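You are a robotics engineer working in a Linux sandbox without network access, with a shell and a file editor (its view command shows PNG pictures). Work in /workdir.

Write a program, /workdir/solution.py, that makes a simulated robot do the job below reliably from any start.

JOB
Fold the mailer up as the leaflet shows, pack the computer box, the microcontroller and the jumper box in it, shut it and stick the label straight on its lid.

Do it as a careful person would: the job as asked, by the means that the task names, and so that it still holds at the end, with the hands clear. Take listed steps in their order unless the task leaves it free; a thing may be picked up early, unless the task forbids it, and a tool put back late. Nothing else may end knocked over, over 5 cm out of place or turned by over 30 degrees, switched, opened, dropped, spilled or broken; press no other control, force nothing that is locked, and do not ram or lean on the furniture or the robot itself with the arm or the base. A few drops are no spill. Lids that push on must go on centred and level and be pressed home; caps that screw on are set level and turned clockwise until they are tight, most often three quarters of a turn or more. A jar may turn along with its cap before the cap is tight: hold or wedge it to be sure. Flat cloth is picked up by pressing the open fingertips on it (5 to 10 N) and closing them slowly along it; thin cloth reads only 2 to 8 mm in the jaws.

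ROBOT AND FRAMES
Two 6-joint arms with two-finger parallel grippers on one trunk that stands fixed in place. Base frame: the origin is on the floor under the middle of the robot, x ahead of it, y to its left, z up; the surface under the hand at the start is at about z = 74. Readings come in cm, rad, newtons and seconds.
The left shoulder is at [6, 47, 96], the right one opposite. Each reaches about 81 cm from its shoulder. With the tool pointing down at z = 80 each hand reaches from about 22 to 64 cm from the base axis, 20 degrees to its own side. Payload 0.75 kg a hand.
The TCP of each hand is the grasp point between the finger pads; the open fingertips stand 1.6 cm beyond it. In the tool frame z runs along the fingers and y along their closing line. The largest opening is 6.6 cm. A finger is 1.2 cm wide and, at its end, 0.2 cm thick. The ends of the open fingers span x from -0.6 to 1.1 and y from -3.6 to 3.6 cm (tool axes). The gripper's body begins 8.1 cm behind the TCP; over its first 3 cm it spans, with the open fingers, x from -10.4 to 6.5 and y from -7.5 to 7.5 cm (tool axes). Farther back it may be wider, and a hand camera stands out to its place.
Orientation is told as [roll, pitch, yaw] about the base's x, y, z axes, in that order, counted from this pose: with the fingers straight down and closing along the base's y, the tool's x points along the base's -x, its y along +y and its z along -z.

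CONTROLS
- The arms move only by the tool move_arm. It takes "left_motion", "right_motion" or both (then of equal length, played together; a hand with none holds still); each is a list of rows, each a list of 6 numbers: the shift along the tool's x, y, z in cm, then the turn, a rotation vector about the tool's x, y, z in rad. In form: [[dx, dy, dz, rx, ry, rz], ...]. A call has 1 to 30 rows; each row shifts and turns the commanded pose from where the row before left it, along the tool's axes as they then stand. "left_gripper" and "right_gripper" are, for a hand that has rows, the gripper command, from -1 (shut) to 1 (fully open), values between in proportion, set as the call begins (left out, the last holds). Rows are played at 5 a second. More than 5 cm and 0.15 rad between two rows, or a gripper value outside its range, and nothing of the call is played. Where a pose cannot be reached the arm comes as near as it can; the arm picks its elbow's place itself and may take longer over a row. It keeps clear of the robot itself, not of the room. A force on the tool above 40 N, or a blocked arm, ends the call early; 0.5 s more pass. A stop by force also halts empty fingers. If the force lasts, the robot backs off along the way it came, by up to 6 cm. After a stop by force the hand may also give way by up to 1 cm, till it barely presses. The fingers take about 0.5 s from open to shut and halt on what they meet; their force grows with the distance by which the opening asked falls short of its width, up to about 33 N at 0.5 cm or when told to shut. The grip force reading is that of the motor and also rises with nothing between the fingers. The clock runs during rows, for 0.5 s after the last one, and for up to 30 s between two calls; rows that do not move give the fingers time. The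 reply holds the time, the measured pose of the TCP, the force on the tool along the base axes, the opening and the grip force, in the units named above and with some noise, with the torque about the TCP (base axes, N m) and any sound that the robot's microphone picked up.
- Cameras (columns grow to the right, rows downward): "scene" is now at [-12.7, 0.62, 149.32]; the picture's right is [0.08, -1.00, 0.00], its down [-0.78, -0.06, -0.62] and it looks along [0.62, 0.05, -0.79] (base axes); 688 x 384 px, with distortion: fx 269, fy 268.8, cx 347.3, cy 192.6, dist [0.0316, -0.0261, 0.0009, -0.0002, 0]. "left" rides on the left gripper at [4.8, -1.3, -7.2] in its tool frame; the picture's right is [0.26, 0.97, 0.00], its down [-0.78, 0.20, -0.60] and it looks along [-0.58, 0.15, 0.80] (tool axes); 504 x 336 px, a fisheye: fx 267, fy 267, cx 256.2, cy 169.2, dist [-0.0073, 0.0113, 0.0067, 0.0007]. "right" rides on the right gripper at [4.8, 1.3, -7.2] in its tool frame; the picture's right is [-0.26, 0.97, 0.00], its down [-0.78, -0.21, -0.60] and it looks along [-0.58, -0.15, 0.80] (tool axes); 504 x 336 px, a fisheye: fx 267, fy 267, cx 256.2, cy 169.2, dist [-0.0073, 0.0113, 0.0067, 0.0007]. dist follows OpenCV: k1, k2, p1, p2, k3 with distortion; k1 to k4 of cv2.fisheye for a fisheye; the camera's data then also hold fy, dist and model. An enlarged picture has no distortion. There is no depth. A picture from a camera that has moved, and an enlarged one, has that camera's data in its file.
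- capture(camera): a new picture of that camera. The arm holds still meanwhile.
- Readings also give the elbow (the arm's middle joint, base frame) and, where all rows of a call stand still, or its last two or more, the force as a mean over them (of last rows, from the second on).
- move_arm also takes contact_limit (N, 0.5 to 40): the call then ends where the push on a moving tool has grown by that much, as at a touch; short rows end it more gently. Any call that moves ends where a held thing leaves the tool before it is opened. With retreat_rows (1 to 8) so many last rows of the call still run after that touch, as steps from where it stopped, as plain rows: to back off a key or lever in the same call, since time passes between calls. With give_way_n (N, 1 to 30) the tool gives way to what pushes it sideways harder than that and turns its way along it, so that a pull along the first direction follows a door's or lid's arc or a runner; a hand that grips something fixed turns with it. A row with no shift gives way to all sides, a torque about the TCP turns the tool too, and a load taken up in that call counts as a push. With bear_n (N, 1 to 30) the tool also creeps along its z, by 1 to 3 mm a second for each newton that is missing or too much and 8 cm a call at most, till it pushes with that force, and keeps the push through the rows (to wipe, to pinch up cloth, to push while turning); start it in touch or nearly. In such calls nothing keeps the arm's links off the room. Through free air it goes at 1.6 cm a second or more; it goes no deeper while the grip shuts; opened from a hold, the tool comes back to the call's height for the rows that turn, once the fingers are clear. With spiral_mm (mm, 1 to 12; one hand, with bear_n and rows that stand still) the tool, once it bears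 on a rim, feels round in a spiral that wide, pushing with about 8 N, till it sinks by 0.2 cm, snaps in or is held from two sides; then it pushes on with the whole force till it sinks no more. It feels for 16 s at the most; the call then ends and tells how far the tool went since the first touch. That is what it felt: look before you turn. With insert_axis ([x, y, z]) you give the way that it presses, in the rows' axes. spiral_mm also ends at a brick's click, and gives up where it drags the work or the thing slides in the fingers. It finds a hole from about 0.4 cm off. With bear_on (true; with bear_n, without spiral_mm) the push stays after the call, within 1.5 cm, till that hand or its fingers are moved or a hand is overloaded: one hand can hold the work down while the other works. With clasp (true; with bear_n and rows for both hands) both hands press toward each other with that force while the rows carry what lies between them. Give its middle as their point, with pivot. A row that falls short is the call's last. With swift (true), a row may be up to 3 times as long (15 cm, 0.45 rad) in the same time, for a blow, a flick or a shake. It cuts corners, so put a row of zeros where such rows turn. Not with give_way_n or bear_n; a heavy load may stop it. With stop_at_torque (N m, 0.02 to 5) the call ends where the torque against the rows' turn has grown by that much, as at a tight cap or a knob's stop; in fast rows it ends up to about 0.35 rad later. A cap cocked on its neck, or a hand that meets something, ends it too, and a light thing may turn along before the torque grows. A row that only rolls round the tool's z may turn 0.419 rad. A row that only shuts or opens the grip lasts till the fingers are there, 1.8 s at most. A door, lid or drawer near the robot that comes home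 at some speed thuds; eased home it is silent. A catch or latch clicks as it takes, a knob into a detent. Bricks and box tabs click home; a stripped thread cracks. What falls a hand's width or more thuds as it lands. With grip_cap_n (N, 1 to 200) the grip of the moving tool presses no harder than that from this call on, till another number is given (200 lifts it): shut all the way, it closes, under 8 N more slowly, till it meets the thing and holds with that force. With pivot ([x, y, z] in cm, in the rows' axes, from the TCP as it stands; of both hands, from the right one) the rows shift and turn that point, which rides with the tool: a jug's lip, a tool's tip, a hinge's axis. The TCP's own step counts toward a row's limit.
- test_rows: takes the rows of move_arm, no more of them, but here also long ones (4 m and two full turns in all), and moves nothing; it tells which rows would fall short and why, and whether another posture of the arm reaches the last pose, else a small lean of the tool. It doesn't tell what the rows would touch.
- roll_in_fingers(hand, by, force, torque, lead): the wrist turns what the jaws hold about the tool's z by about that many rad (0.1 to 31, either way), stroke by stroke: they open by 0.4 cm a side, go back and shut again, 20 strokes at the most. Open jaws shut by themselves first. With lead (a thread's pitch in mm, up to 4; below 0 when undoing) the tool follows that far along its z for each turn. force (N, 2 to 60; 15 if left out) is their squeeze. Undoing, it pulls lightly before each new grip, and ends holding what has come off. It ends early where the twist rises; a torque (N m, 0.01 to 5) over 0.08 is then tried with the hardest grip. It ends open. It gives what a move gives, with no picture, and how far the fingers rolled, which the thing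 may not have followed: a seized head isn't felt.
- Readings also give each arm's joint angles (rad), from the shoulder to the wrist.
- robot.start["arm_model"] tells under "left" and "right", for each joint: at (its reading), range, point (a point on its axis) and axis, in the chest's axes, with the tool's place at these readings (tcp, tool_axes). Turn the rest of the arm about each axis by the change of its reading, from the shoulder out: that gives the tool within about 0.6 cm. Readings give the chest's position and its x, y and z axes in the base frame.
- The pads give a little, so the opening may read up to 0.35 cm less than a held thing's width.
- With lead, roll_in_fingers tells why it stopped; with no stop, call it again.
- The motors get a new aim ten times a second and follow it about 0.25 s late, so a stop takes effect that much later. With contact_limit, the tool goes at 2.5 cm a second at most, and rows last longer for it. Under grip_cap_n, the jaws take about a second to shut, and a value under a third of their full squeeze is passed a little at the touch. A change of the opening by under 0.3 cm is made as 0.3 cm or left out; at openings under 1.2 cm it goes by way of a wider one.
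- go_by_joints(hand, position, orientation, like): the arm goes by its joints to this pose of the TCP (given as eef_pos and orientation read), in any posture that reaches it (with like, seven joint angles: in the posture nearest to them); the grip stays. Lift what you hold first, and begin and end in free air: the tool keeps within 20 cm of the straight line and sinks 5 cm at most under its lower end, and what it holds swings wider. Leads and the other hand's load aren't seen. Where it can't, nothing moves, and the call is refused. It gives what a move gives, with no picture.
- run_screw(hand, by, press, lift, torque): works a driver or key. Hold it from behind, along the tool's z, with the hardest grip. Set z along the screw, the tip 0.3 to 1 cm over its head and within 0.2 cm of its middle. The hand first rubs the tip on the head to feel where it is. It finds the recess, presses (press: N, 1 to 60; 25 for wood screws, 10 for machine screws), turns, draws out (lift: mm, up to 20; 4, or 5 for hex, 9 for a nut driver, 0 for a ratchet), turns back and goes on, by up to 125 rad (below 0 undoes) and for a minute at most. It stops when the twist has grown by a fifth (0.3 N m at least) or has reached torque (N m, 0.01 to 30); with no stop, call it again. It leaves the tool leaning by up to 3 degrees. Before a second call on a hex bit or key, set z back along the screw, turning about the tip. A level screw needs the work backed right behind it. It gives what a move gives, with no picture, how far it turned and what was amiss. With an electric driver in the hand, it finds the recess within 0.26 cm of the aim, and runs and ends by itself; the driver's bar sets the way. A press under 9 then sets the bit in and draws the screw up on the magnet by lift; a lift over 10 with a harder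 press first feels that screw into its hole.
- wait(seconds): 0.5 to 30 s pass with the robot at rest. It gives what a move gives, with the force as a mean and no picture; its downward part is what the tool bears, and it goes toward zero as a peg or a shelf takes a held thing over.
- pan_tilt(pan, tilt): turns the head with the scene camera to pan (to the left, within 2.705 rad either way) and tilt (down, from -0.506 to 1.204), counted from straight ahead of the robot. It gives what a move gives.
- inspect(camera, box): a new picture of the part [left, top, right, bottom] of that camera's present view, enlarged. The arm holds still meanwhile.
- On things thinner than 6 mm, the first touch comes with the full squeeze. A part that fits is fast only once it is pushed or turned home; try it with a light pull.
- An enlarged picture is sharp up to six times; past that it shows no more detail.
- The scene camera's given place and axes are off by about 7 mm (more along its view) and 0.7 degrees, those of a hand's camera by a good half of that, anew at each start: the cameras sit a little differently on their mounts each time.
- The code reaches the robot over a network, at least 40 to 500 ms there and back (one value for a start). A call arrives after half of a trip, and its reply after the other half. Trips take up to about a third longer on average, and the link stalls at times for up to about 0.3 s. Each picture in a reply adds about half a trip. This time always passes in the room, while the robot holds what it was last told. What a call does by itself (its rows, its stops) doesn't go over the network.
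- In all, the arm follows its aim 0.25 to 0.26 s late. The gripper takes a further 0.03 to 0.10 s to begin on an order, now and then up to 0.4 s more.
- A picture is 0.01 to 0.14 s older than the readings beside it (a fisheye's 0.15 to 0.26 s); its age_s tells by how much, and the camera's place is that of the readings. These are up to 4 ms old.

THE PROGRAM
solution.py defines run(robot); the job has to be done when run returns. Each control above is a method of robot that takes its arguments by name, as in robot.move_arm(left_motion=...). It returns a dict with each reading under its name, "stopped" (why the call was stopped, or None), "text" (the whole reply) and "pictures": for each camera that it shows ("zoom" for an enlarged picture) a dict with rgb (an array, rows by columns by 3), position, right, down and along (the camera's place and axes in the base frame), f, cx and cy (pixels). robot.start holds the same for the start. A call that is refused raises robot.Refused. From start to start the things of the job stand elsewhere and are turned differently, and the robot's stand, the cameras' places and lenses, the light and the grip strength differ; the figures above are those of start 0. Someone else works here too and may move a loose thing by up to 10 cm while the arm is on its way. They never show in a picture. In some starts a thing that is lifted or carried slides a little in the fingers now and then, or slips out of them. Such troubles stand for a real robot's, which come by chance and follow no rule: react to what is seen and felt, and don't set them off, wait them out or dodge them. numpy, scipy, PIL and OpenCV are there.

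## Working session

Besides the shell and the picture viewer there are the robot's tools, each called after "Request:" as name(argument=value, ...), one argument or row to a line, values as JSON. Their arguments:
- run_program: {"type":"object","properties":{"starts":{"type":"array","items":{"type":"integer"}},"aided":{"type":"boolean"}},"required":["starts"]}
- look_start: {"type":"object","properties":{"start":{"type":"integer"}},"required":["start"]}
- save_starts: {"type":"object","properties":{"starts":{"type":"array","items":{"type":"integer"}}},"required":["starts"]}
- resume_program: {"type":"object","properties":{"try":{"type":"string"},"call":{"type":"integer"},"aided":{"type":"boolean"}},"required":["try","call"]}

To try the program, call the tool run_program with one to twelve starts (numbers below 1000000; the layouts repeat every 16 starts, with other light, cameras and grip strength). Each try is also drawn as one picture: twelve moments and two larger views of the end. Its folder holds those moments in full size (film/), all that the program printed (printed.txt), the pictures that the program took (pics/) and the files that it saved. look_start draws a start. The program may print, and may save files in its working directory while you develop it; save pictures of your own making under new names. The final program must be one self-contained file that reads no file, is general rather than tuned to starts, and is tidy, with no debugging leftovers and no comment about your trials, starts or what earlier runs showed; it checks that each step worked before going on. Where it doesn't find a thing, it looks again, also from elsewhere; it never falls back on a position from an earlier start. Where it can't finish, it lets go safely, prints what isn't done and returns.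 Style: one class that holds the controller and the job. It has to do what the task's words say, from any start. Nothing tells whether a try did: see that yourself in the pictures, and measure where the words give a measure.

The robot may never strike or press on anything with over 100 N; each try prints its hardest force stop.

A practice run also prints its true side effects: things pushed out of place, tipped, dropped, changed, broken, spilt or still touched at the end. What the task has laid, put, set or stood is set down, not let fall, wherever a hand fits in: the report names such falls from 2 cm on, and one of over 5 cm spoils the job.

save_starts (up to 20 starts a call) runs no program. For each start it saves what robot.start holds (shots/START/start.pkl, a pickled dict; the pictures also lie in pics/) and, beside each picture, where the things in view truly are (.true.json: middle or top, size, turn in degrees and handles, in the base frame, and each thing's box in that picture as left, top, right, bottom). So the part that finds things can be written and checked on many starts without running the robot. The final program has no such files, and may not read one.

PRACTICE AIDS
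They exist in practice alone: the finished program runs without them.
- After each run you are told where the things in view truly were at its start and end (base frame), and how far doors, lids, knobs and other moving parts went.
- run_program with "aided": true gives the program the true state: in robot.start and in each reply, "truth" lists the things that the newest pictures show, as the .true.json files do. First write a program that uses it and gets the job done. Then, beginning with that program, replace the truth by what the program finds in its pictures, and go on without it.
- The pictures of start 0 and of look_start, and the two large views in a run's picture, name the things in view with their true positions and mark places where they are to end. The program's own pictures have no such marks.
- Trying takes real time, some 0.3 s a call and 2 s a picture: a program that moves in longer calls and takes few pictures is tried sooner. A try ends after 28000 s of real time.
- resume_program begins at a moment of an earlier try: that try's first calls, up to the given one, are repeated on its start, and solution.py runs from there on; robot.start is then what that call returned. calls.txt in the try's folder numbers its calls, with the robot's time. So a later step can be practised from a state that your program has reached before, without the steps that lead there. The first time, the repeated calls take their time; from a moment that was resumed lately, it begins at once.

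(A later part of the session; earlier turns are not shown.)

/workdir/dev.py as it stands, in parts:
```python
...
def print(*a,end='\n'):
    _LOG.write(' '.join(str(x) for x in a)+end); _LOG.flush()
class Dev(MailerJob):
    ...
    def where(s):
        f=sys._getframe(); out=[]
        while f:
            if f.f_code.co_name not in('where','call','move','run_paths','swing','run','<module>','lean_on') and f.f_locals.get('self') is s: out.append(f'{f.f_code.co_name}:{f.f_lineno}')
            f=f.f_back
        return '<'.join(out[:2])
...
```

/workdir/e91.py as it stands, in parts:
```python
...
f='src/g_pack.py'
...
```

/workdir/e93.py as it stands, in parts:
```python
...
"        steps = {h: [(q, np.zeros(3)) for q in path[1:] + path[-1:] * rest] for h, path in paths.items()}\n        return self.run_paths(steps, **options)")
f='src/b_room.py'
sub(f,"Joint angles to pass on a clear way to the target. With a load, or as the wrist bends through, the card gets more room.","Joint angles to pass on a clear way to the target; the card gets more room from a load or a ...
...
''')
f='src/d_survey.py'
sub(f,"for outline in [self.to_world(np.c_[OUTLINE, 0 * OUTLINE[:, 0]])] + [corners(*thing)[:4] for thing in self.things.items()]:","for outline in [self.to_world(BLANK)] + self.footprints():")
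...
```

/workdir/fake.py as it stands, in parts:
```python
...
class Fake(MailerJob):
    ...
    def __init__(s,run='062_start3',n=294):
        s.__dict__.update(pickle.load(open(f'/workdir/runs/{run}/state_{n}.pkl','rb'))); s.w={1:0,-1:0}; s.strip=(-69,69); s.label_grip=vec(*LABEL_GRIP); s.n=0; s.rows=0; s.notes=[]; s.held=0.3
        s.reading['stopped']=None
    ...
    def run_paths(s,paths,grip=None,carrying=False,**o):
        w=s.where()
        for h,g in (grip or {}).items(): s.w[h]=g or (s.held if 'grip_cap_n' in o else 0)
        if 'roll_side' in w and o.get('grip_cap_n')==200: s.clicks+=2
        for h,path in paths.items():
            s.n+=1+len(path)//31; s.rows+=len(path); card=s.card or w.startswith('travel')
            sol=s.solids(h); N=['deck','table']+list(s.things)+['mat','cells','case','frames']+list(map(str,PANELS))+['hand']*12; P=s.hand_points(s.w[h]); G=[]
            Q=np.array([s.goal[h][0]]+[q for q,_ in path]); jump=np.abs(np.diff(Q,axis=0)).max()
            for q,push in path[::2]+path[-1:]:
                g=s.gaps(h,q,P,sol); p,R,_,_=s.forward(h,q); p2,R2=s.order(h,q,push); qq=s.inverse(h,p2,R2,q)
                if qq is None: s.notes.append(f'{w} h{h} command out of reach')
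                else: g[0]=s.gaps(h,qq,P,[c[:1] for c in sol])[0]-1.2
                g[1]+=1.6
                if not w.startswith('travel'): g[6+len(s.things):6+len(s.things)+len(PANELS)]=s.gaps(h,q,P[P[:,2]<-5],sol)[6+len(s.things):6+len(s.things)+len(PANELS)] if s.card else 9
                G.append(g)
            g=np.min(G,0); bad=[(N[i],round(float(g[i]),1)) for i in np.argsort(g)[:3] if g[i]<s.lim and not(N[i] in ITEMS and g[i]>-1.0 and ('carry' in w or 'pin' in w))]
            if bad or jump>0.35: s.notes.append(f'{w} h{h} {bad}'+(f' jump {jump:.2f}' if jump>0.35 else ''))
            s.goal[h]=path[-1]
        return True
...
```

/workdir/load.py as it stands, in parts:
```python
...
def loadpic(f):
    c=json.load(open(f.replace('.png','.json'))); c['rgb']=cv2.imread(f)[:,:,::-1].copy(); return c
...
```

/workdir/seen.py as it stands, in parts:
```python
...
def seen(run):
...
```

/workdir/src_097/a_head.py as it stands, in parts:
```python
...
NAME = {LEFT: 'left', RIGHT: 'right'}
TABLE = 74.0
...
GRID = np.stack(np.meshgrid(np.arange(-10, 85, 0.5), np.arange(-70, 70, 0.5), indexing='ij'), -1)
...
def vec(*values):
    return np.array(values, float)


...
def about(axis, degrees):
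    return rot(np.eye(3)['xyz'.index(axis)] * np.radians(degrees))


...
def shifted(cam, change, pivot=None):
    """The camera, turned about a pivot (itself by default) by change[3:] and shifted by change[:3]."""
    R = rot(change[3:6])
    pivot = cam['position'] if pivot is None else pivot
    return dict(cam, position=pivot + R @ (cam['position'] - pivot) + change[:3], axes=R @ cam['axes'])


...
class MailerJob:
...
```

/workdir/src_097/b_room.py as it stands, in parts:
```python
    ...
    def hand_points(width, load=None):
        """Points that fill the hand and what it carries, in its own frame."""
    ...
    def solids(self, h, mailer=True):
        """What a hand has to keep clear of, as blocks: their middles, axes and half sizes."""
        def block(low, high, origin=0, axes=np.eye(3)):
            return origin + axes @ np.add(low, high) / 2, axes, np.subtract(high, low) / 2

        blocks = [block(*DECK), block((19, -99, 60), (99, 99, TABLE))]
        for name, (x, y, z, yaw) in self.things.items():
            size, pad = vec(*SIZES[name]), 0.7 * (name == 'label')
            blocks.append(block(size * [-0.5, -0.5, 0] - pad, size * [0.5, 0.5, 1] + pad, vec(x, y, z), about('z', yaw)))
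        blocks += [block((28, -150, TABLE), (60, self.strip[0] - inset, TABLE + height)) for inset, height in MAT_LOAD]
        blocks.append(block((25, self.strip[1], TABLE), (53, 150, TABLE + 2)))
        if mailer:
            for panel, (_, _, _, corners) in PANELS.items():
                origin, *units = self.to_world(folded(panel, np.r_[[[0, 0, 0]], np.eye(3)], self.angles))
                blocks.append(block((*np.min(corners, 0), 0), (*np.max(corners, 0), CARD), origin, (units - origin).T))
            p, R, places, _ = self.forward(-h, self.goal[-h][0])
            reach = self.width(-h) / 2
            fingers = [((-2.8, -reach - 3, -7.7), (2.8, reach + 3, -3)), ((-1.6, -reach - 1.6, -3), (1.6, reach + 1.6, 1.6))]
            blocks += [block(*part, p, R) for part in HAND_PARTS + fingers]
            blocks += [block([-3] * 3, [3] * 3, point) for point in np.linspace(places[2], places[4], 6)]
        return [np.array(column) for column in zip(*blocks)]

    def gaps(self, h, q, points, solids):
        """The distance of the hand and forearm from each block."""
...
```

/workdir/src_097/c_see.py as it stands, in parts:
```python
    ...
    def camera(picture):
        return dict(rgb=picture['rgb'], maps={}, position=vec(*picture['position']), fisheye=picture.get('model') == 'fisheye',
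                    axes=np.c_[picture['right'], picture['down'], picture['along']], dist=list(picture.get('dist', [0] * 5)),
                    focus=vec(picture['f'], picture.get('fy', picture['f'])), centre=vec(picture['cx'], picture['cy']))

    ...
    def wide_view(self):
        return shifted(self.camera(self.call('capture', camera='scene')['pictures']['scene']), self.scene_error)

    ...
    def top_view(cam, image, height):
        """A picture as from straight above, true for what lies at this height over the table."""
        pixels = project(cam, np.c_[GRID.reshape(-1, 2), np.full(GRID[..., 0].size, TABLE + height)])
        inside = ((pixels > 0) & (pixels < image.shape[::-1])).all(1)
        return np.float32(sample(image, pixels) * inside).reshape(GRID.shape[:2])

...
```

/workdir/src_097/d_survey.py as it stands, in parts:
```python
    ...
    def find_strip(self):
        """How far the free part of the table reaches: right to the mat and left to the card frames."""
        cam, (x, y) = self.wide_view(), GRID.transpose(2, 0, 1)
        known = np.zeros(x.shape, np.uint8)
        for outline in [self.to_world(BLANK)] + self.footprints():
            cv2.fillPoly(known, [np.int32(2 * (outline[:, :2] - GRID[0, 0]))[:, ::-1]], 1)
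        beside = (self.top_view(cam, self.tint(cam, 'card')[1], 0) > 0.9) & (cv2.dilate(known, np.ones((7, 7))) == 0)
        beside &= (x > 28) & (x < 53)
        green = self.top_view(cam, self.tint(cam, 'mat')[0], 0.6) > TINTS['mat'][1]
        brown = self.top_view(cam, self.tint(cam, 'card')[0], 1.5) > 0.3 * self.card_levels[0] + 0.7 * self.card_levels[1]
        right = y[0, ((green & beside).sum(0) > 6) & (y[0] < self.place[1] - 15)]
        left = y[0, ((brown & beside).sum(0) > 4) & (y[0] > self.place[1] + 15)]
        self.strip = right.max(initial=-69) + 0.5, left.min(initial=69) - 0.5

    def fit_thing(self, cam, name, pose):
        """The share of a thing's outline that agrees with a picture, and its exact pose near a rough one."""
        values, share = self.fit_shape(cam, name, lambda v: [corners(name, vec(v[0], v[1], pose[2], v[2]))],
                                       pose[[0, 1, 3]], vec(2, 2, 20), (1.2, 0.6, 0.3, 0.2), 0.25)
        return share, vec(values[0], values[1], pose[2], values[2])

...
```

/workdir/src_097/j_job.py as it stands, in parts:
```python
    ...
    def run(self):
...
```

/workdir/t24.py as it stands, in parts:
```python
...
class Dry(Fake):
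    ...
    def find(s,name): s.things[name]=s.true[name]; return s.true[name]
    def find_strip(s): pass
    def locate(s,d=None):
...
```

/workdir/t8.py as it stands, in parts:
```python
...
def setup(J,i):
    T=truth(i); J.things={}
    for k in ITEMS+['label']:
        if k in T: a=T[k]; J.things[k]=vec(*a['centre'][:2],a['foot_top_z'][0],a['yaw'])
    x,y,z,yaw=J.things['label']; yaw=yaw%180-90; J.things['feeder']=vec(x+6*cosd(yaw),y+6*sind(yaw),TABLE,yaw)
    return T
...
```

View /workdir/tmp/b.png

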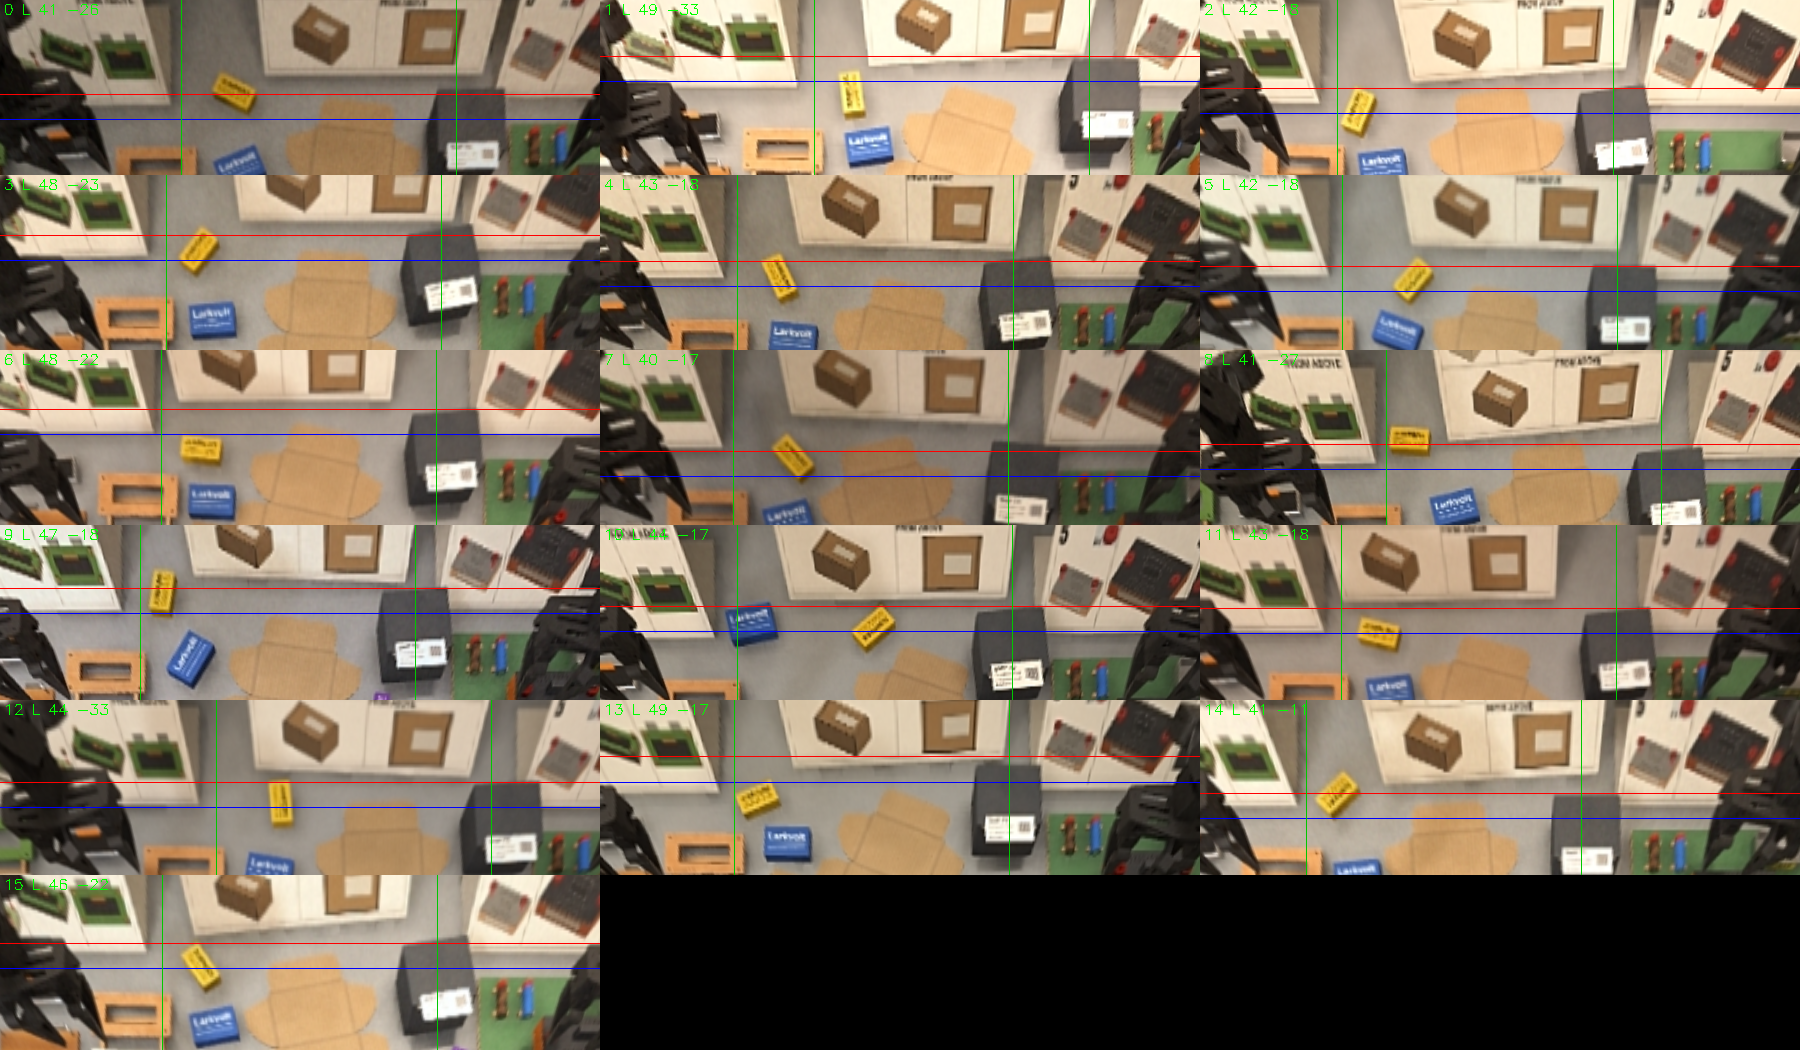

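```bash
cd /workdir && cat > t42.py <<'E'
# dry run: gaps of every path to the measured leaflets
from t24 import *
M={0:(170,104,75,265,490),1:(197,86,65,268,485),2:(118,103,75,210,425),3:(147,79,46,240,455),4:(123,102,73,198,418),5:(128,100,73,210,420),6:(153,80,51,178,392),7:(115,98,70,190,405),8:(175,113,80,250,460),9:(121,85,56,193,408),10:(113,110,73,188,405),11:(122,105,73,143,355),12:(198,103,70,255,470),13:(118,92,65,192,405),14:(97,104,76,185,398),15:(147,77,52,193,408)}
def leaf(i):
    a,b,c,d,e=M[i]; R=about('y',31); out=[]
    for x,y0,y1 in ((80-b/5,65-a/5,107-a/5),(80-c/5,65-e/5,65-d/5),(80-b/5,65-a/5-100,65-a/5-60)):
        lo,hi=vec(0,y0,0),vec(6,y1,31); out.append((vec(x,0,TABLE)+R@(lo+hi)/2,R,(hi-lo)/2))
    return [np.array(c) for c in zip(*out)]
class D2(Dry):
    def run_paths(s,paths,grip=None,carrying=False,**o):
        for h,path in paths.items():
            P=s.hand_points(max(s.w[h],(grip or {}).get(h,0)),s.load if carrying else None)
            g=np.min([s.gaps(h,q,P,s.leaf) for q,_ in path],0)
            if g.min()<2.5: s.notes.append(f'LEAF {s.step} {s.where()} h{h} {g.round(1)}')
        return super().run_paths(paths,grip,carrying,**o)
    def bulk(s,name,tilt): s.load=MailerJob.bulk(name,tilt); return s.load
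    def persist(s,step,*a): s.step=(step.__name__,*a); super().persist(step,*a)
def one(i):
    c=D2(); c.load=None; c.leaf=leaf(i%16); c.rng=np.random.default_rng(i); c.packed=set(); c.offset={h:c.rng.normal(0,1,6)*[.01,.01,.01,.04,.03,.05] for h in NAME}; T=setup(c,i%16); c.true=dict(c.things); c.angles={}; c.inside=set(); c.table={}; c.lim=1.0
    m=T['mailer']; c.place=vec(*m['centre'][:2],(m['yaw']+270)%360-180); L=c.things['label']; c.strip=(L[1]-8,65-M[i%16][0]/5-5.7); c.leaflets=80-M[i%16][1]/5
    t=time.time(); c.run(); return f'{i}: calls {c.n} rows {c.rows} {time.time()-t:.0f}s\n   '+'\n   '.join(dict.fromkeys(n for n in c.notes if 'SETBACK' in n or 'LEAF' in n or 'jump' in n or 'drag' in n or n.startswith('travel') and min([float(v) for v in re.findall(r", (-?\d+\.\d)\)",n)]+[9])<0))
if __name__=='__main__':
    with Pool(os.cpu_count()) as p: print(*p.map(one,map(int,sys.argv[1:])),sep='\n')
E
sed -i '2a import os' t42.py; nproc; time python3 t42.py $(seq 0 15) 28 44 2>&1 | grep -v '^The job' | tee tmp/before.txt | cut -c1-200
```

```text
2
0: calls 372 rows 2947 36s
   LEAF ('move_aside', 'jumper box') travel:541<reach_for:1389 h1 [ 1.7  6.8 43.8]
   LEAF ('move_aside', 'jumper box') carry:1417<move_aside:1726 h1 [ 0.1  4.7 43.6]
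   LEAF ('move_aside', 'jumper box') carry:1419<move_aside:1726 h1 [ 0.1  4.7 43.6]
   LEAF ('move_aside', 'jumper box') carry:1421<move_aside:1726 h1 [ 0.5  5.7 41.5]
   LEAF ('move_aside', 'jumper box') travel:541<carry:1423 h1 [ 0.9  4.9 41.5]
   LEAF ('move_aside', 'jumper box') carry:1429<move_aside:1726 h1 [ 0.4  4.  41.8]
   LEAF ('move_aside', 'jumper box') carry:1430<move_aside:1726 h1 [ 0.3  4.  41.8]
   LEAF ('move_aside', 'jumper box') carry:1431<move_aside:1726 h1 [ 0.3  5.  43.3]
   LEAF ('move_aside', 'jumper box') carry:1432<move_aside:1726 h1 [ 0.7  5.3 43.3]
   reach: park jumper box [  59.    16.8 -118. ] -> [ 59.5  16.8 -96. ]
   LEAF ('pack', 'jumper box') carry:1417<pack:1804 h1 [ 0.3  4.6 43.3]
   LEAF ('pack', 'jumper box') carry:1419<pack:1804 h1 [ 0.3  4.6 43.3]
   LEAF ('pack', 'jumper box') carry:1421<pack:1804 h1 [ 0.7  4.1 41.8]
   LEAF ('pack', 'jumper box') travel:541<carry:1423 h1 [ 0.4  6.6 40.3]
1: calls 361 rows 2873 32s
   reach: park jumper box [60.7 13.7  8. ] -> [60.7 13.7  8. ]
2: calls 360 rows 2900 35s
   LEAF ('move_aside', 'jumper box') travel:541<carry:1423 h1 [ 2.3  8.8 45.8]
   LEAF ('move_aside', 'jumper box') carry:1429<move_aside:1726 h1 [ 2.1  8.3 48.2]
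   LEAF ('move_aside', 'jumper box') carry:1430<move_aside:1726 h1 [ 2.   8.3 48.2]
   LEAF ('move_aside', 'jumper box') carry:1431<move_aside:1726 h1 [ 2.  10.5 48.7]
   LEAF ('move_aside', 'jumper box') carry:1432<move_aside:1726 h1 [ 2.1 10.7 48.7]
   reach: park jumper box [ 55.4  31.6 -22. ] -> [ 58.4  33.6 -96. ]
   LEAF ('pack', 'jumper box') carry:1417<pack:1804 h1 [ 2.  10.2 48.7]
   LEAF ('pack', 'jumper box') carry:1419<pack:1804 h1 [ 2.  10.2 48.7]
   LEAF ('pack', 'jumper box') carry:1421<pack:1804 h1 [ 2.1  8.4 48.2]
3: calls 345 rows 2764 38s
   reach: park jumper box [ 62.8  24.2 -38. ] -> [ 62.8  24.2 -38. ]
   LEAF ('pack', 'jumper box') travel:541<carry:1423 h1 [ 2.2  9.7 43. ]
4: calls 371 rows 2977 38s
   reach: park jumper box [  57.1   28.2 -155. ] -> [ 59.1  25.2 -96. ]
5: calls 371 rows 2977 43s
   LEAF ('move_aside', 'jumper box') travel:541<carry:1423 h1 [10.7  2.2 37. ]
   LEAF ('move_aside', 'jumper box') carry:1429<move_aside:1726 h1 [10.2  1.  37. ]
   LEAF ('move_aside', 'jumper box') carry:1430<move_aside:1726 h1 [10.1  0.9 37. ]
   reach: park jumper box [ 56.3  22.4 139. ] -> [ 60.3  20.4 319. ]
   fold_ear:1238<turn_ears_in:1754 h-1 [('label', 0.8)] jump 0.42
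   LEAF ('pack', 'jumper box') carry:1421<pack:1804 h1 [10.3  1.3 37. ]
6: calls 373 rows 2942 35s
   reach: park jumper box [ 58.8  24.8 -96. ] -> [ 60.8  24.8 -96. ]
   fold_ear:1238<turn_ears_in:1754 h-1 [] jump 0.35
7: calls 362 rows 2902 31s
   LEAF ('move_aside', 'jumper box') carry:1429<move_aside:1726 h1 [14.5  2.  32.1]
   LEAF ('move_aside', 'jumper box') carry:1430<move_aside:1726 h1 [14.5  1.9 32. ]
   reach: park jumper box [  54.9   25.5 -138. ] -> [59.9 23.5 42. ]
   fold_ear:1238<turn_ears_in:1754 h-1 [] jump 0.35
   LEAF ('pack', 'jumper box') carry:1421<pack:1804 h1 [14.5  2.2 32.1]
8: calls 364 rows 2956 37s
   reach: park jumper box [ 61.5  22.4 -94. ] -> [ 61.5  22.4 -94. ]
   travel:541<pin:569 h-1 [("('wing', -1)", -0.1), ('lid', 0.1), ('tuck', 0.3)]
   LEAF ('pack', 'jumper box') travel:541<reach_for:1389 h1 [ 0.6  6.9 48.5]
   LEAF ('pack', 'jumper box') carry:1417<pack:1804 h1 [-2.   6.5 48.8]
   LEAF ('pack', 'jumper box') carry:1419<pack:1804 h1 [-2.   6.5 48.8]
   LEAF ('pack', 'jumper box') carry:1421<pack:1804 h1 [-1.5  3.7 48.5]
   LEAF ('pack', 'jumper box') travel:541<carry:1423 h1 [-1.5  6.3 39.1]
9: calls 373 rows 2968 34s
   reach: park jumper box [65.5 31.  -8. ] -> [65.5 31.  -8. ]
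   LEAF ('pack', 'jumper box') carry:1421<pack:1804 h1 [ 4.   2.1 43.1]
10: calls 358 rows 2928 37s
   reach: park jumper box [ 58.5   8.5 130. ] -> [ 58.5  21.5 310. ]
   fold_ear:1238<turn_ears_in:1754 h-1 [] jump 0.41
   LEAF ('pack', 'computer box') carry:1421<pack:1804 h1 [ 2.6  2.5 44.7]
   LEAF ('pack', 'computer box') travel:541<carry:1423 h1 [ 1.2  5.3 34.8]
11: calls 369 rows 2945 34s
   LEAF ('move_aside', 'jumper box') carry:1417<move_aside:1726 h1 [ 1.7  4.4 44.1]
   LEAF ('move_aside', 'jumper box') carry:1419<move_aside:1726 h1 [ 1.7  4.4 44.1]
   LEAF ('move_aside', 'jumper box') carry:1421<move_aside:1726 h1 [ 2.1  4.9 43.6]
   LEAF ('move_aside', 'jumper box') travel:541<carry:1423 h1 [ 0.5  3.3 45. ]
   LEAF ('move_aside', 'jumper box') carry:1429<move_aside:1726 h1 [-0.8  2.  46.5]
   LEAF ('move_aside', 'jumper box') carry:1430<move_aside:1726 h1 [-0.9  1.9 46.5]
   LEAF ('move_aside', 'jumper box') carry:1431<move_aside:1726 h1 [-0.9  1.9 46.8]
   LEAF ('move_aside', 'jumper box') carry:1432<move_aside:1726 h1 [-0.4  2.4 46.9]
   reach: park jumper box [  56.6   28.3 -104. ] -> [  59.6   31.3 -104. ]
   LEAF ('pack', 'jumper box') travel:541<reach_for:1389 h1 [ 1.7  4.4 47. ]
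   LEAF ('pack', 'jumper box') carry:1417<pack:1804 h1 [-0.9  1.9 46.8]
   LEAF ('pack', 'jumper box') carry:1419<pack:1804 h1 [-0.9  1.9 46.8]
   LEAF ('pack', 'jumper box') carry:1421<pack:1804 h1 [-0.4  2.4 46.5]
   LEAF ('pack', 'jumper box') travel:541<carry:1423 h1 [ 1.   4.7 38.3]
12: calls 364 rows 2905 33s
   LEAF ('move_aside', 'jumper box') travel:541<carry:1423 h1 [10.8  2.  36.9]
   LEAF ('move_aside', 'jumper box') carry:1429<move_aside:1726 h1 [10.   0.7 37.5]
   LEAF ('move_aside', 'jumper box') carry:1430<move_aside:1726 h1 [ 9.9  0.6 37.4]
   reach: park jumper box [  57.4    8.3 -175. ] -> [61.4 10.3  5. ]
   LEAF ('pack', 'jumper box') carry:1421<pack:1804 h1 [10.2  1.1 37.5]
   LEAF ('pack', 'jumper box') travel:541<carry:1423 h1 [-2.   2.1 40.1]
13: calls 370 rows 2941 33s
   reach: park jumper box [ 60.6  31.6 -67. ] -> [ 60.6  31.6 -67. ]
   LEAF ('pack', 'jumper box') carry:1417<pack:1804 h1 [ 1.9  6.6 46.6]
   LEAF ('pack', 'jumper box') carry:1419<pack:1804 h1 [ 1.9  6.6 46.6]
   LEAF ('pack', 'jumper box') carry:1421<pack:1804 h1 [ 2.3  4.  46. ]
14: calls 371 rows 2962 31s
   LEAF ('move_aside', 'jumper box') carry:1429<move_aside:1726 h1 [ 2.5  5.7 46.5]
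   LEAF ('move_aside', 'jumper box') carry:1430<move_aside:1726 h1 [ 2.3  5.6 46.5]
   LEAF ('move_aside', 'jumper box') carry:1431<move_aside:1726 h1 [ 2.3  8.9 46.5]
   reach: park jumper box [ 59.2  36.2 134. ] -> [ 59.7  36.2 314. ]
   travel:541<pin:569 h-1 [("('wing', -1)", -0.1), ('lid', 0.1), ('tuck', 0.9)]
   LEAF ('pack', 'jumper box') carry:1417<pack:1804 h1 [ 2.3  8.9 46.5]
   LEAF ('pack', 'jumper box') carry:1419<pack:1804 h1 [ 2.3  8.9 46.5]
15: calls 347 rows 2782 32s
   reach: park jumper box [  59.1   23.4 -145. ] -> [61.1 24.4 35. ]
   fold_ear:1238<turn_ears_in:1754 h-1 [] jump 0.39
28: calls 353 rows 2820 33s
   reach: park jumper box [  57.4    8.3 -175. ] -> [  57.4    8.3 -175. ]
   LEAF ('pack', 'jumper box') travel:541<carry:1423 h1 [ 1.5  5.8 40.4]
44: calls 346 rows 2792 33s
   reach: park jumper box [  57.4    8.3 -175. ] -> [  57.4    8.3 -175. ]
   LEAF ('pack', 'jumper box') travel:541<carry:1423 h1 [ 1.5  5.5 38.8]
real	5m22.265s
user	10m21.716s
sys	0m0.390s
```

```bash
cd /workdir && grep -n "strip" src/*.py | grep -v "^src/d_survey\|^src/e_place" ; sed -n 110,118p src/c_see.py; grep -n "def __init__" -A22 src/*.py | head -40; python3 - <<'E'
import re
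p='src/b_room.py'; s=open(p).read()
s=s.replace("""        blocks.append(block((25, self.strip[1], TABLE), (53, 150, TABLE + 2)))
""","""        blocks.append(block((25, self.strip[1], TABLE), (53, 150, TABLE + 2)))
        for behind, right, left in ((0, self.strip[1] + 5, 150), (5, -150, 150), (0, -150, self.strip[0] + 3)):
            blocks.append(block((0, right, 0), (14, left, 31), vec(self.leaflets + behind, 0, TABLE), about('y', 30)))
""")
open(p,'w').write(s)
p='src/d_survey.py'; s=open(p).read()
s=s.replace('''"""How far the free part of the table reaches: right to the mat and left to the card frames."""''','''"""How far the free part of the table reaches: right to the mat, left to the card frames and back to the leaflets."""''')
s=s.replace("""        self.strip = right.max(initial=-69) + 0.5, left.min(initial=69) - 0.5
""","""        self.strip = right.max(initial=-69) + 0.5, left.min(initial=69) - 0.5
        white = self.top_view(cam, np.float32(cam['rgb'].min(2)), 0)[:, np.abs(y[0] - min(self.strip[1], 55) - 9) < 2].mean(1)
        rise = (np.roll(white, -2) - np.roll(white, 2)) * (np.abs(x[:, 0] - self.things['label'][0] - 16.5) < 5)
        self.leaflets = x[rise.argmax(), 0]
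""")
open(p,'w').write(s)
E
```

```text
src/a_head.py:187:        self.strip = -69, 69
src/b_room.py:24:        blocks += [block((28, -150, TABLE), (60, self.strip[0] - inset, TABLE + height)) for inset, height in MAT_LOAD]
src/b_room.py:25:        blocks.append(block((25, self.strip[1], TABLE), (53, 150, TABLE + 2)))
src/j_job.py:36:        self.find_strip()
        inside = ((pixels > 0) & (pixels < image.shape[::-1])).all(1)
        return np.float32(sample(image, pixels) * inside).reshape(GRID.shape[:2])

    @staticmethod
    def search(vote, outline, yaws, rim):
        """Where in a top view of votes from -1 to 1 a shape lies best: its score and its place (x, y, yaw)."""
        half, best = int(2 * np.linalg.norm(outline, axis=1).max()) + rim, (0, None)
        vote = cv2.copyMakeBorder(np.float32(vote), half, half, half, half, cv2.BORDER_CONSTANT)
        for yaw in yaws:
src/a_head.py:169:    def __init__(self, robot):
src/a_head.py-170-        self.robot = robot
src/a_head.py-171-        self.troubles = Setback, robot.Refused, ValueError
src/a_head.py-172-        self.reading = dict(robot.start)
src/a_head.py-173-        self.chain = {h: self.read_chain(h) for h in NAME}
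src/a_head.py-174-        self.offset = {h: np.zeros(6) for h in NAME}
src/a_head.py-175-        self.mount = {h: np.zeros(6) for h in NAME}
src/a_head.py-176-        self.scene_error = np.zeros(6)
src/a_head.py-177-        self.play = {h: np.zeros(6) for h in NAME}
src/a_head.py-178-        self.command, self.goal = {}, {}
src/a_head.py-179-        for h in NAME:
src/a_head.py-180-            self.resync(h)
src/a_head.py-181-        self.scene = None
src/a_head.py-182-        self.place, self.work_place, self.clear_of_feeder = vec(0, 0, 0), None, None
src/a_head.py-183-        self.angles = {}
src/a_head.py-184-        self.things = {}
src/a_head.py-185-        self.packed = set()
src/a_head.py-186-        self.table = {}
src/a_head.py-187-        self.strip = -69, 69
src/a_head.py-188-        self.card_levels = None
src/a_head.py-189-        self.label_grip = vec(*LABEL_GRIP)
src/a_head.py-190-        self.clicks = 0
```

```bash
cd /workdir && sed -i 's/        self.strip = -69, 69$/        self.strip, self.leaflets = (-69, 69), 99/' src/a_head.py && sed -i "s/\['mat','cells','case','frames'\]/['mat','cells','case','frames','leafL','leafM','leafR']/; s/6+len(s.things)/9+len(s.things)/g; s/s.strip=(-69,69);/s.strip=(-69,69); s.leaflets=99;/" fake.py && cat > t43.py <<'E'
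from t42 import *
for r in sorted(glob.glob('runs/09[0-7]_start*')+glob.glob('runs/08[0-9]_start*')):
    s=int(r.split('start')[1]); f=sorted(glob.glob(r+'/pics/0[34]?_scene.png'))
    if not f: continue
    cam=MailerJob.camera(loadpic(f[-1])); i=s%16; c=Fake(); setup(c,i); c.strip=(0,65-M[i][0]/5-5.7); x,y=GRID.transpose(2,0,1); self=c
    out=[]
    for d in (-1,0,1):
        white = self.top_view(cam, np.float32(cam['rgb'].min(2)), 0)[:, np.abs(y[0] - min(self.strip[1]+d, 55) - 9) < 2].mean(1)
        rise = (np.roll(white, -2) - np.roll(white, 2)) * (np.abs(x[:, 0] - self.things['label'][0] - 16.5) < 5)
        out.append(round(float(x[rise.argmax(),0]-(80-M[i][1]/5)),1))
    print(r[5:],i,out,round(rise.max()),end=' | ')
E
python3 t43.py; (time python3 t42.py 0 8 11 12 10 2 2>&1 | grep -v '^The job' | tee tmp/after.txt | cut -c1-200)
```

```text
080_start16 0 [-0.7, -0.7, -0.7] 78 | 080_start18 2 [-3.9, -3.9, -3.9] 57 | 080_start19 3 [-2.2, -2.2, -2.2] 57 | 080_start20 4 [1.4, 1.4, 1.4] 69 | 080_start22 6 [0.5, 1.5, 1.5] 52 | 080_start23 7 [0.6, 0.6, 0.6] 53 | 080_start24 8 [0.6, 1.1, 0.6] 54 | 080_start26 10 [0.0, 0.0, 0.0] 70 | 080_start27 11 [0.0, 0.0, 0.0] 53 | 080_start29 13 [3.9, 3.9, 3.9] 52 | 080_start30 14 [0.3, 0.3, 0.3] 81 | 080_start31 15 [-1.1, -1.1, -1.1] 70 | 081_start17 1 [3.7, 3.7, 3.7] 49 | 081_start21 5 [-1.5, -1.5, -1.5] 84 | 081_start25 9 [1.0, 1.0, 1.0] 57 | 081_start28 12 [-0.9, -0.9, -0.9] 54 | 081_start32 0 [-0.2, -0.2, -0.2] 85 | 081_start34 2 [0.1, 0.1, 0.1] 60 | 081_start36 4 [-3.1, -3.1, -3.1] 78 | 081_start38 6 [-2.5, -1.5, -1.5] 59 | 081_start39 7 [0.6, 0.6, 0.6] 72 | 081_start42 10 [2.0, 2.0, 2.0] 58 | 081_start45 13 [1.9, 1.9, 1.9] 58 | 081_start47 15 [-1.6, -1.6, -1.6] 53 | 088_start48 0 [-0.7, -0.7, -0.7] 59 | 088_start50 2 [1.1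, 1.1, 1.1] 85 | 088_start51 3 [0.8, 0.8, 0.8] 51 | 088_start52 4 [-0.1, -0.1, -0.1] 73 | 088_start54 6 [-2.0, -1.5, -1.0] 56 | 088_start55 7 [-1.9, -1.9, -1.9] 71 | 088_start56 8 [1.6, 1.6, 1.6] 88 | 088_start58 10 [0.0, 0.0, 0.0] 58 | 088_start59 11 [-0.5, -0.5, -0.5] 72 | 088_start60 12 [-3.9, -3.9, -3.9] 60 | 088_start61 13 [1.4, 1.4, 1.4] 63 | 088_start62 14 [2.3, 2.8, 2.8] 44 | 089_start64 0 [1.3, 1.3, 1.3] 65 | 089_start65 1 [1.2, 1.2, 0.7] 40 | 089_start67 3 [-3.2, -3.2, -3.2] 73 | 089_start69 5 [-0.5, -0.5, -0.5] 70 | 089_start72 8 [3.1, 3.1, 3.1] 70 | 089_start73 9 [1.5, 2.0, 2.0] 59 | 089_start75 11 [0.0, 0.0, 0.0] 64 | 089_start77 13 [1.4, 1.4, 1.4] 56 | 089_start78 14 [-0.7, -0.7, -0.7] 66 | 089_start79 15 [-0.6, -0.6, -0.6] 88 | 089_start88 8 [3.6, 3.6, 3.6] 67 | 089_start94 14 [-0.2, 0.3, 0.8] 62 | 090_start100 4 [-0.1, -0.1, -0.1] 75 | 090_start101 5 [-0.5, -0.5, -0.5] 68 | 090_start102 6 [-0.5, -0.5, -0.5] 65 | 090_start103 7 [-0.9, -0.9, -0.9] 74 | 090_start104 8 [1.6, 1.6, 2.1] 70 | 090_start105 9 [0.5, 0.5, 0.5] 92 | 090_start106 10 [0.0, 0.0, 0.0] 72 | 090_start107 11 [0.0, 0.0, 0.0] 59 | 090_start96 0 [1.3, 1.3, 1.3] 74 | 090_start97 1 [-0.8, -0.8, -0.8] 69 | 090_start98 2 [0.1, 0.1, 0.1] 67 | 090_start99 3 [-1.7, -1.7, -1.7] 68 | 095_start102 6 [-1.5, -0.5, -0.5] 55 | 095_start104 8 [1.6, 1.6, 2.1] 70 | 095_start106 10 [0.0, 0.0, 0.0] 72 | 095_start107 11 [0.0, 0.0, 0.0] 59 | 095_start4 4 [-0.1, -0.1, -0.1] 66 | 095_start6 6 [1.5, 1.5, 1.5] 51 | 095_start62 14 [2.3, 2.8, 2.8] 40 | 095_start65 1 [0.7, 0.7, 0.7] 56 | 095_start7 7 [-0.4, -0.4, -0.4] 58 | 095_start77 13 [1.4, 1.4, 1.4] 71 | 095_start78 14 [-0.7, -0.7, -0.7] 66 | 095_start8 8 [0.6, 0.6, 0.6] 73 | 097_start108 12 [0.1, 0.1, 0.1] 45 | 097_start109 13 [0.4, 0.4, 0.4] 60 | 097_start110 14 [0.3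, 0.3, 0.3] 72 | 097_start111 15 [0.4, 0.4, 0.4] 75 | 097_start112 0 [-0.2, 0.3, 0.3] 54 | 097_start113 1 [0.2, 0.7, 0.7] 57 | 097_start114 2 [0.6, 0.6, 0.6] 83 | 097_start115 3 [0.3, 0.3, 0.3] 78 | 097_start116 4 [0.4, 0.4, 0.4] 71 | 097_start117 5 [0.5, 0.5, 0.5] 80 | 097_start118 6 [0.0, 0.0, 0.0] 60 | 097_start119 7 [0.6, 0.6, 0.6] 68 | 0: calls 372 rows 2963 35s
   LEAF ('move_aside', 'jumper box') travel:543<carry:1428 h1 [ 1.8  6.2 34.9]
   LEAF ('move_aside', 'jumper box') carry:1434<move_aside:1731 h1 [ 1.5  9.5 48.8]
   LEAF ('move_aside', 'jumper box') carry:1435<move_aside:1731 h1 [ 1.5  9.5 48.8]
   LEAF ('move_aside', 'jumper box') carry:1436<move_aside:1731 h1 [ 1.5 11.8 49.3]
   LEAF ('move_aside', 'jumper box') carry:1437<move_aside:1731 h1 [ 1.5 12.  49.4]
   reach: park jumper box [  59.    16.8 -118. ] -> [ 58.   23.8 -96. ]
8: calls 370 rows 3030 42s
   reach: park jumper box [ 61.5  22.4 -94. ] -> [ 61.5  22.4 -94. ]
   travel:543<pin:571 h-1 [("('wing', -1)", -0.1), ('lid', 0.1), ('tuck', 0.3)]
   reach: drag jumper box from [ 61.5  22.4  74.  -94. ] mailer [33.5 -0.8 -7.1] label [ 41.1 -27.3  81.5 -85. ] plan (1, array([-4.,  0.,  0.]))
   LEAF ('pack', 'jumper box') travel:543<reach_for:1394 h1 [ 2.   8.8 44.1]
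   LEAF ('pack', 'jumper box') carry:1422<pack:1809 h1 [ 1.4  7.4 48.9]
   LEAF ('pack', 'jumper box') carry:1424<pack:1809 h1 [ 1.4  7.4 48.9]
   LEAF ('pack', 'jumper box') carry:1426<pack:1809 h1 [ 1.6  6.  48.5]
   LEAF ('pack', 'jumper box') travel:543<carry:1428 h1 [ 0.7  8.8 39.1]
11: calls 369 rows 2974 35s
   LEAF ('move_aside', 'jumper box') carry:1422<move_aside:1731 h1 [ 1.7  4.4 44.1]
   LEAF ('move_aside', 'jumper box') carry:1424<move_aside:1731 h1 [ 1.7  4.4 44.1]
   LEAF ('move_aside', 'jumper box') carry:1426<move_aside:1731 h1 [ 2.1  4.9 43.6]
   reach: park jumper box [  56.6   28.3 -104. ] -> [59.6 31.3 76. ]
12: calls 359 rows 2873 37s
   reach: park jumper box [  57.4    8.3 -175. ] -> [  57.4    8.3 -175. ]
   reach: drag jumper box from [  57.4    8.3   74.  -175. ] mailer [34.8  0.1 -7.3] label [ 43.5 -33.3  81.5 -87. ] plan (1, array([2. , 3.5, 0. ]))
10: calls 358 rows 2931 38s
   reach: park jumper box [ 58.5   8.5 130. ] -> [ 58.5  21.5 310. ]
   fold_ear:1243<turn_ears_in:1759 h-1 [] jump 0.41
   LEAF ('pack', 'computer box') travel:543<reach_for:1394 h1 [ 1.9  6.7 46.9]
   LEAF ('pack', 'computer box') carry:1422<pack:1809 h1 [ 1.5  5.2 47.2]
   LEAF ('pack', 'computer box') carry:1424<pack:1809 h1 [ 1.5  5.2 47.2]
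   LEAF ('pack', 'computer box') carry:1426<pack:1809 h1 [ 1.5  2.6 44.7]
   LEAF ('pack', 'computer box') travel:543<carry:1428 h1 [ 0.5  5.6 34.8]
2: calls 360 rows 2900 35s
   LEAF ('move_aside', 'jumper box') travel:543<carry:1428 h1 [ 2.3  8.8 45.8]
   LEAF ('move_aside', 'jumper box') carry:1434<move_aside:1731 h1 [ 2.1  8.3 48.2]
   LEAF ('move_aside', 'jumper box') carry:1435<move_aside:1731 h1 [ 2.   8.3 48.2]
   LEAF ('move_aside', 'jumper box') carry:1436<move_aside:1731 h1 [ 2.  10.5 48.7]
   LEAF ('move_aside', 'jumper box') carry:1437<move_aside:1731 h1 [ 2.1 10.7 48.7]
   reach: park jumper box [ 55.4  31.6 -22. ] -> [ 58.4  33.6 -96. ]
   LEAF ('pack', 'jumper box') carry:1422<pack:1809 h1 [ 2.  10.2 48.7]
   LEAF ('pack', 'jumper box') carry:1424<pack:1809 h1 [ 2.  10.2 48.7]
   LEAF ('pack', 'jumper box') carry:1426<pack:1809 h1 [ 2.1  8.4 48.2]
real	1m53.739s
user	3m40.738s
sys	0m0.173s
```

```bash
cd /workdir && python3 - <<'E'
p='src/d_survey.py'; s=open(p).read()
a=s.index("        white = self.top_view"); b=s.index("    def fit_thing")
s=s[:a]+'''
    def find_leaflets(self):
        """How far ahead the feet of the side leaflets and of the middle one stand: where the table ends in white."""
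        cam, x, y = self.wide_view(), GRID[:, 0, 0], GRID[0, :, 1]
        light, feet = self.top_view(cam, np.float32(cam['rgb'][..., 1]), 0), []
        for across, width, behind in ((9, 4, 16.5), (-21, 14, 22.5)):
            profile = np.median(light[:, np.abs(y - min(self.strip[1], 55) - across) < width / 2], axis=1)
            rise = (np.roll(profile, -2) - np.roll(profile, 2)) * (np.abs(x - self.things['label'][0] - behind) < 5)
            feet.append(x[rise.argmax()])
        self.leaflets = feet

'''+s[b:]
s=s.replace('right to the mat, left to the card frames and back to the leaflets.','right to the mat and left to the card frames.')
open(p,'w').write(s)
p='src/j_job.py'; s=open(p).read()
s=s.replace("        self.find_strip()\n","        self.find_strip()\n        self.find_leaflets()\n"); open(p,'w').write(s)
p='src/a_head.py'; s=open(p).read()
s=s.replace("self.strip, self.leaflets = (-69, 69), 99","self.strip, self.leaflets = (-69, 69), (99, 99)"); open(p,'w').write(s)
p='src/b_room.py'; s=open(p).read()
s=s.replace("""        for behind, right, left in ((0, self.strip[1] + 5, 150), (5, -150, 150), (0, -150, self.strip[0] + 3)):
            blocks.append(block((0, right, 0), (14, left, 31), vec(self.leaflets + behind, 0, TABLE), about('y', 30)))
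""","""        for row, right, left in ((0, self.strip[1] + 5.7, 150), (1, -150, 150), (0, -150, self.strip[0] + 2)):
            blocks.append(block((0.5, right, 0), (14, left, 31), vec(self.leaflets[row], 0, TABLE), about('y', 30)))
"""); open(p,'w').write(s)
E
sed -i 's/s.leaflets=99;/s.leaflets=99,99;/' fake.py; sed -i 's/    def find_strip(s): pass/    def find_strip(s): pass\n    def find_leaflets(s): pass/' t24.py
cat > t43.py <<'E'
from t42 import *
from collections import defaultdict
R=defaultdict(list)
for r in sorted(glob.glob('runs/09[0-7]_start*')+glob.glob('runs/08[0-9]_start*')):
    s=int(r.split('start')[1]); f=sorted(glob.glob(r+'/pics/0[34]?_scene.png'))
    if not f or not os.path.exists(r+'/seen.pkl'): continue
    err=pickle.load(open(r+'/seen.pkl','rb'))['scene_error']
    cam=shifted(MailerJob.camera(loadpic(f[-1])),err); i=s%16; c=Fake(); setup(c,i); c.strip=(0,65-M[i][0]/5-5.7); c.wide_view=lambda:cam
    MailerJob.find_leaflets(c); R[i].append(tuple(map(float,c.leaflets)))
for i in sorted(R): print(i,'table',80-M[i][1]/5,80-M[i][2]/5,R[i])
pickle.dump({i:np.median(v,0) for i,v in R.items()},open('leaf.pkl','wb'))
E
python3 t43.py
```

```text
0 table 59.2 65.0 [(59.0, 64.5), (59.0, 64.5), (58.5, 63.5), (59.0, 64.0)]
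1 table 62.8 67.0 [(63.5, 68.5), (64.0, 68.5), (63.5, 68.0)]
2 table 59.4 65.0 [(58.5, 63.5), (58.5, 63.0), (58.0, 63.5)]
3 table 64.2 70.8 [(64.5, 70.5), (65.0, 70.5), (64.5, 70.5)]
4 table 59.6 65.4 [(59.0, 65.5), (58.0, 65.0), (59.0, 65.0), (59.0, 65.0)]
5 table 60.0 65.4 [(58.5, 65.0), (59.5, 65.5)]
6 table 64.0 69.8 [(64.5, 71.5), (65.0, 71.5), (64.5, 71.0), (64.5, 71.0), (65.0, 71.0)]
7 table 60.4 66.0 [(59.0, 64.5), (58.5, 64.0), (58.0, 64.5), (58.5, 64.5)]
8 table 57.4 64.0 [(58.5, 63.5), (58.5, 63.5), (58.5, 63.0), (58.5, 63.5), (58.5, 63.5), (58.5, 63.5)]
9 table 63.0 68.8 [(64.5, 70.5), (64.5, 71.0)]
10 table 58.0 65.4 [(59.0, 66.0), (58.5, 66.0), (59.0, 66.0), (59.0, 66.0)]
11 table 59.0 65.4 [(59.5, 65.0), (59.5, 65.5), (59.5, 66.0), (59.5, 65.5)]
12 table 59.4 66.0 [(60.0, 66.0), (59.5, 65.5)]
13 table 61.6 67.0 [(64.5, 69.5), (64.0, 69.5), (64.5, 69.0), (64.5, 69.5), (64.5, 69.5)]
14 table 59.2 64.8 [(59.0, 63.5), (62.5, 63.5), (59.0, 63.5), (59.0, 63.5), (55.0, 63.5), (59.0, 63.5)]
15 table 64.6 69.6 [(63.0, 68.5), (63.5, 68.5), (63.5, 68.5)]
```

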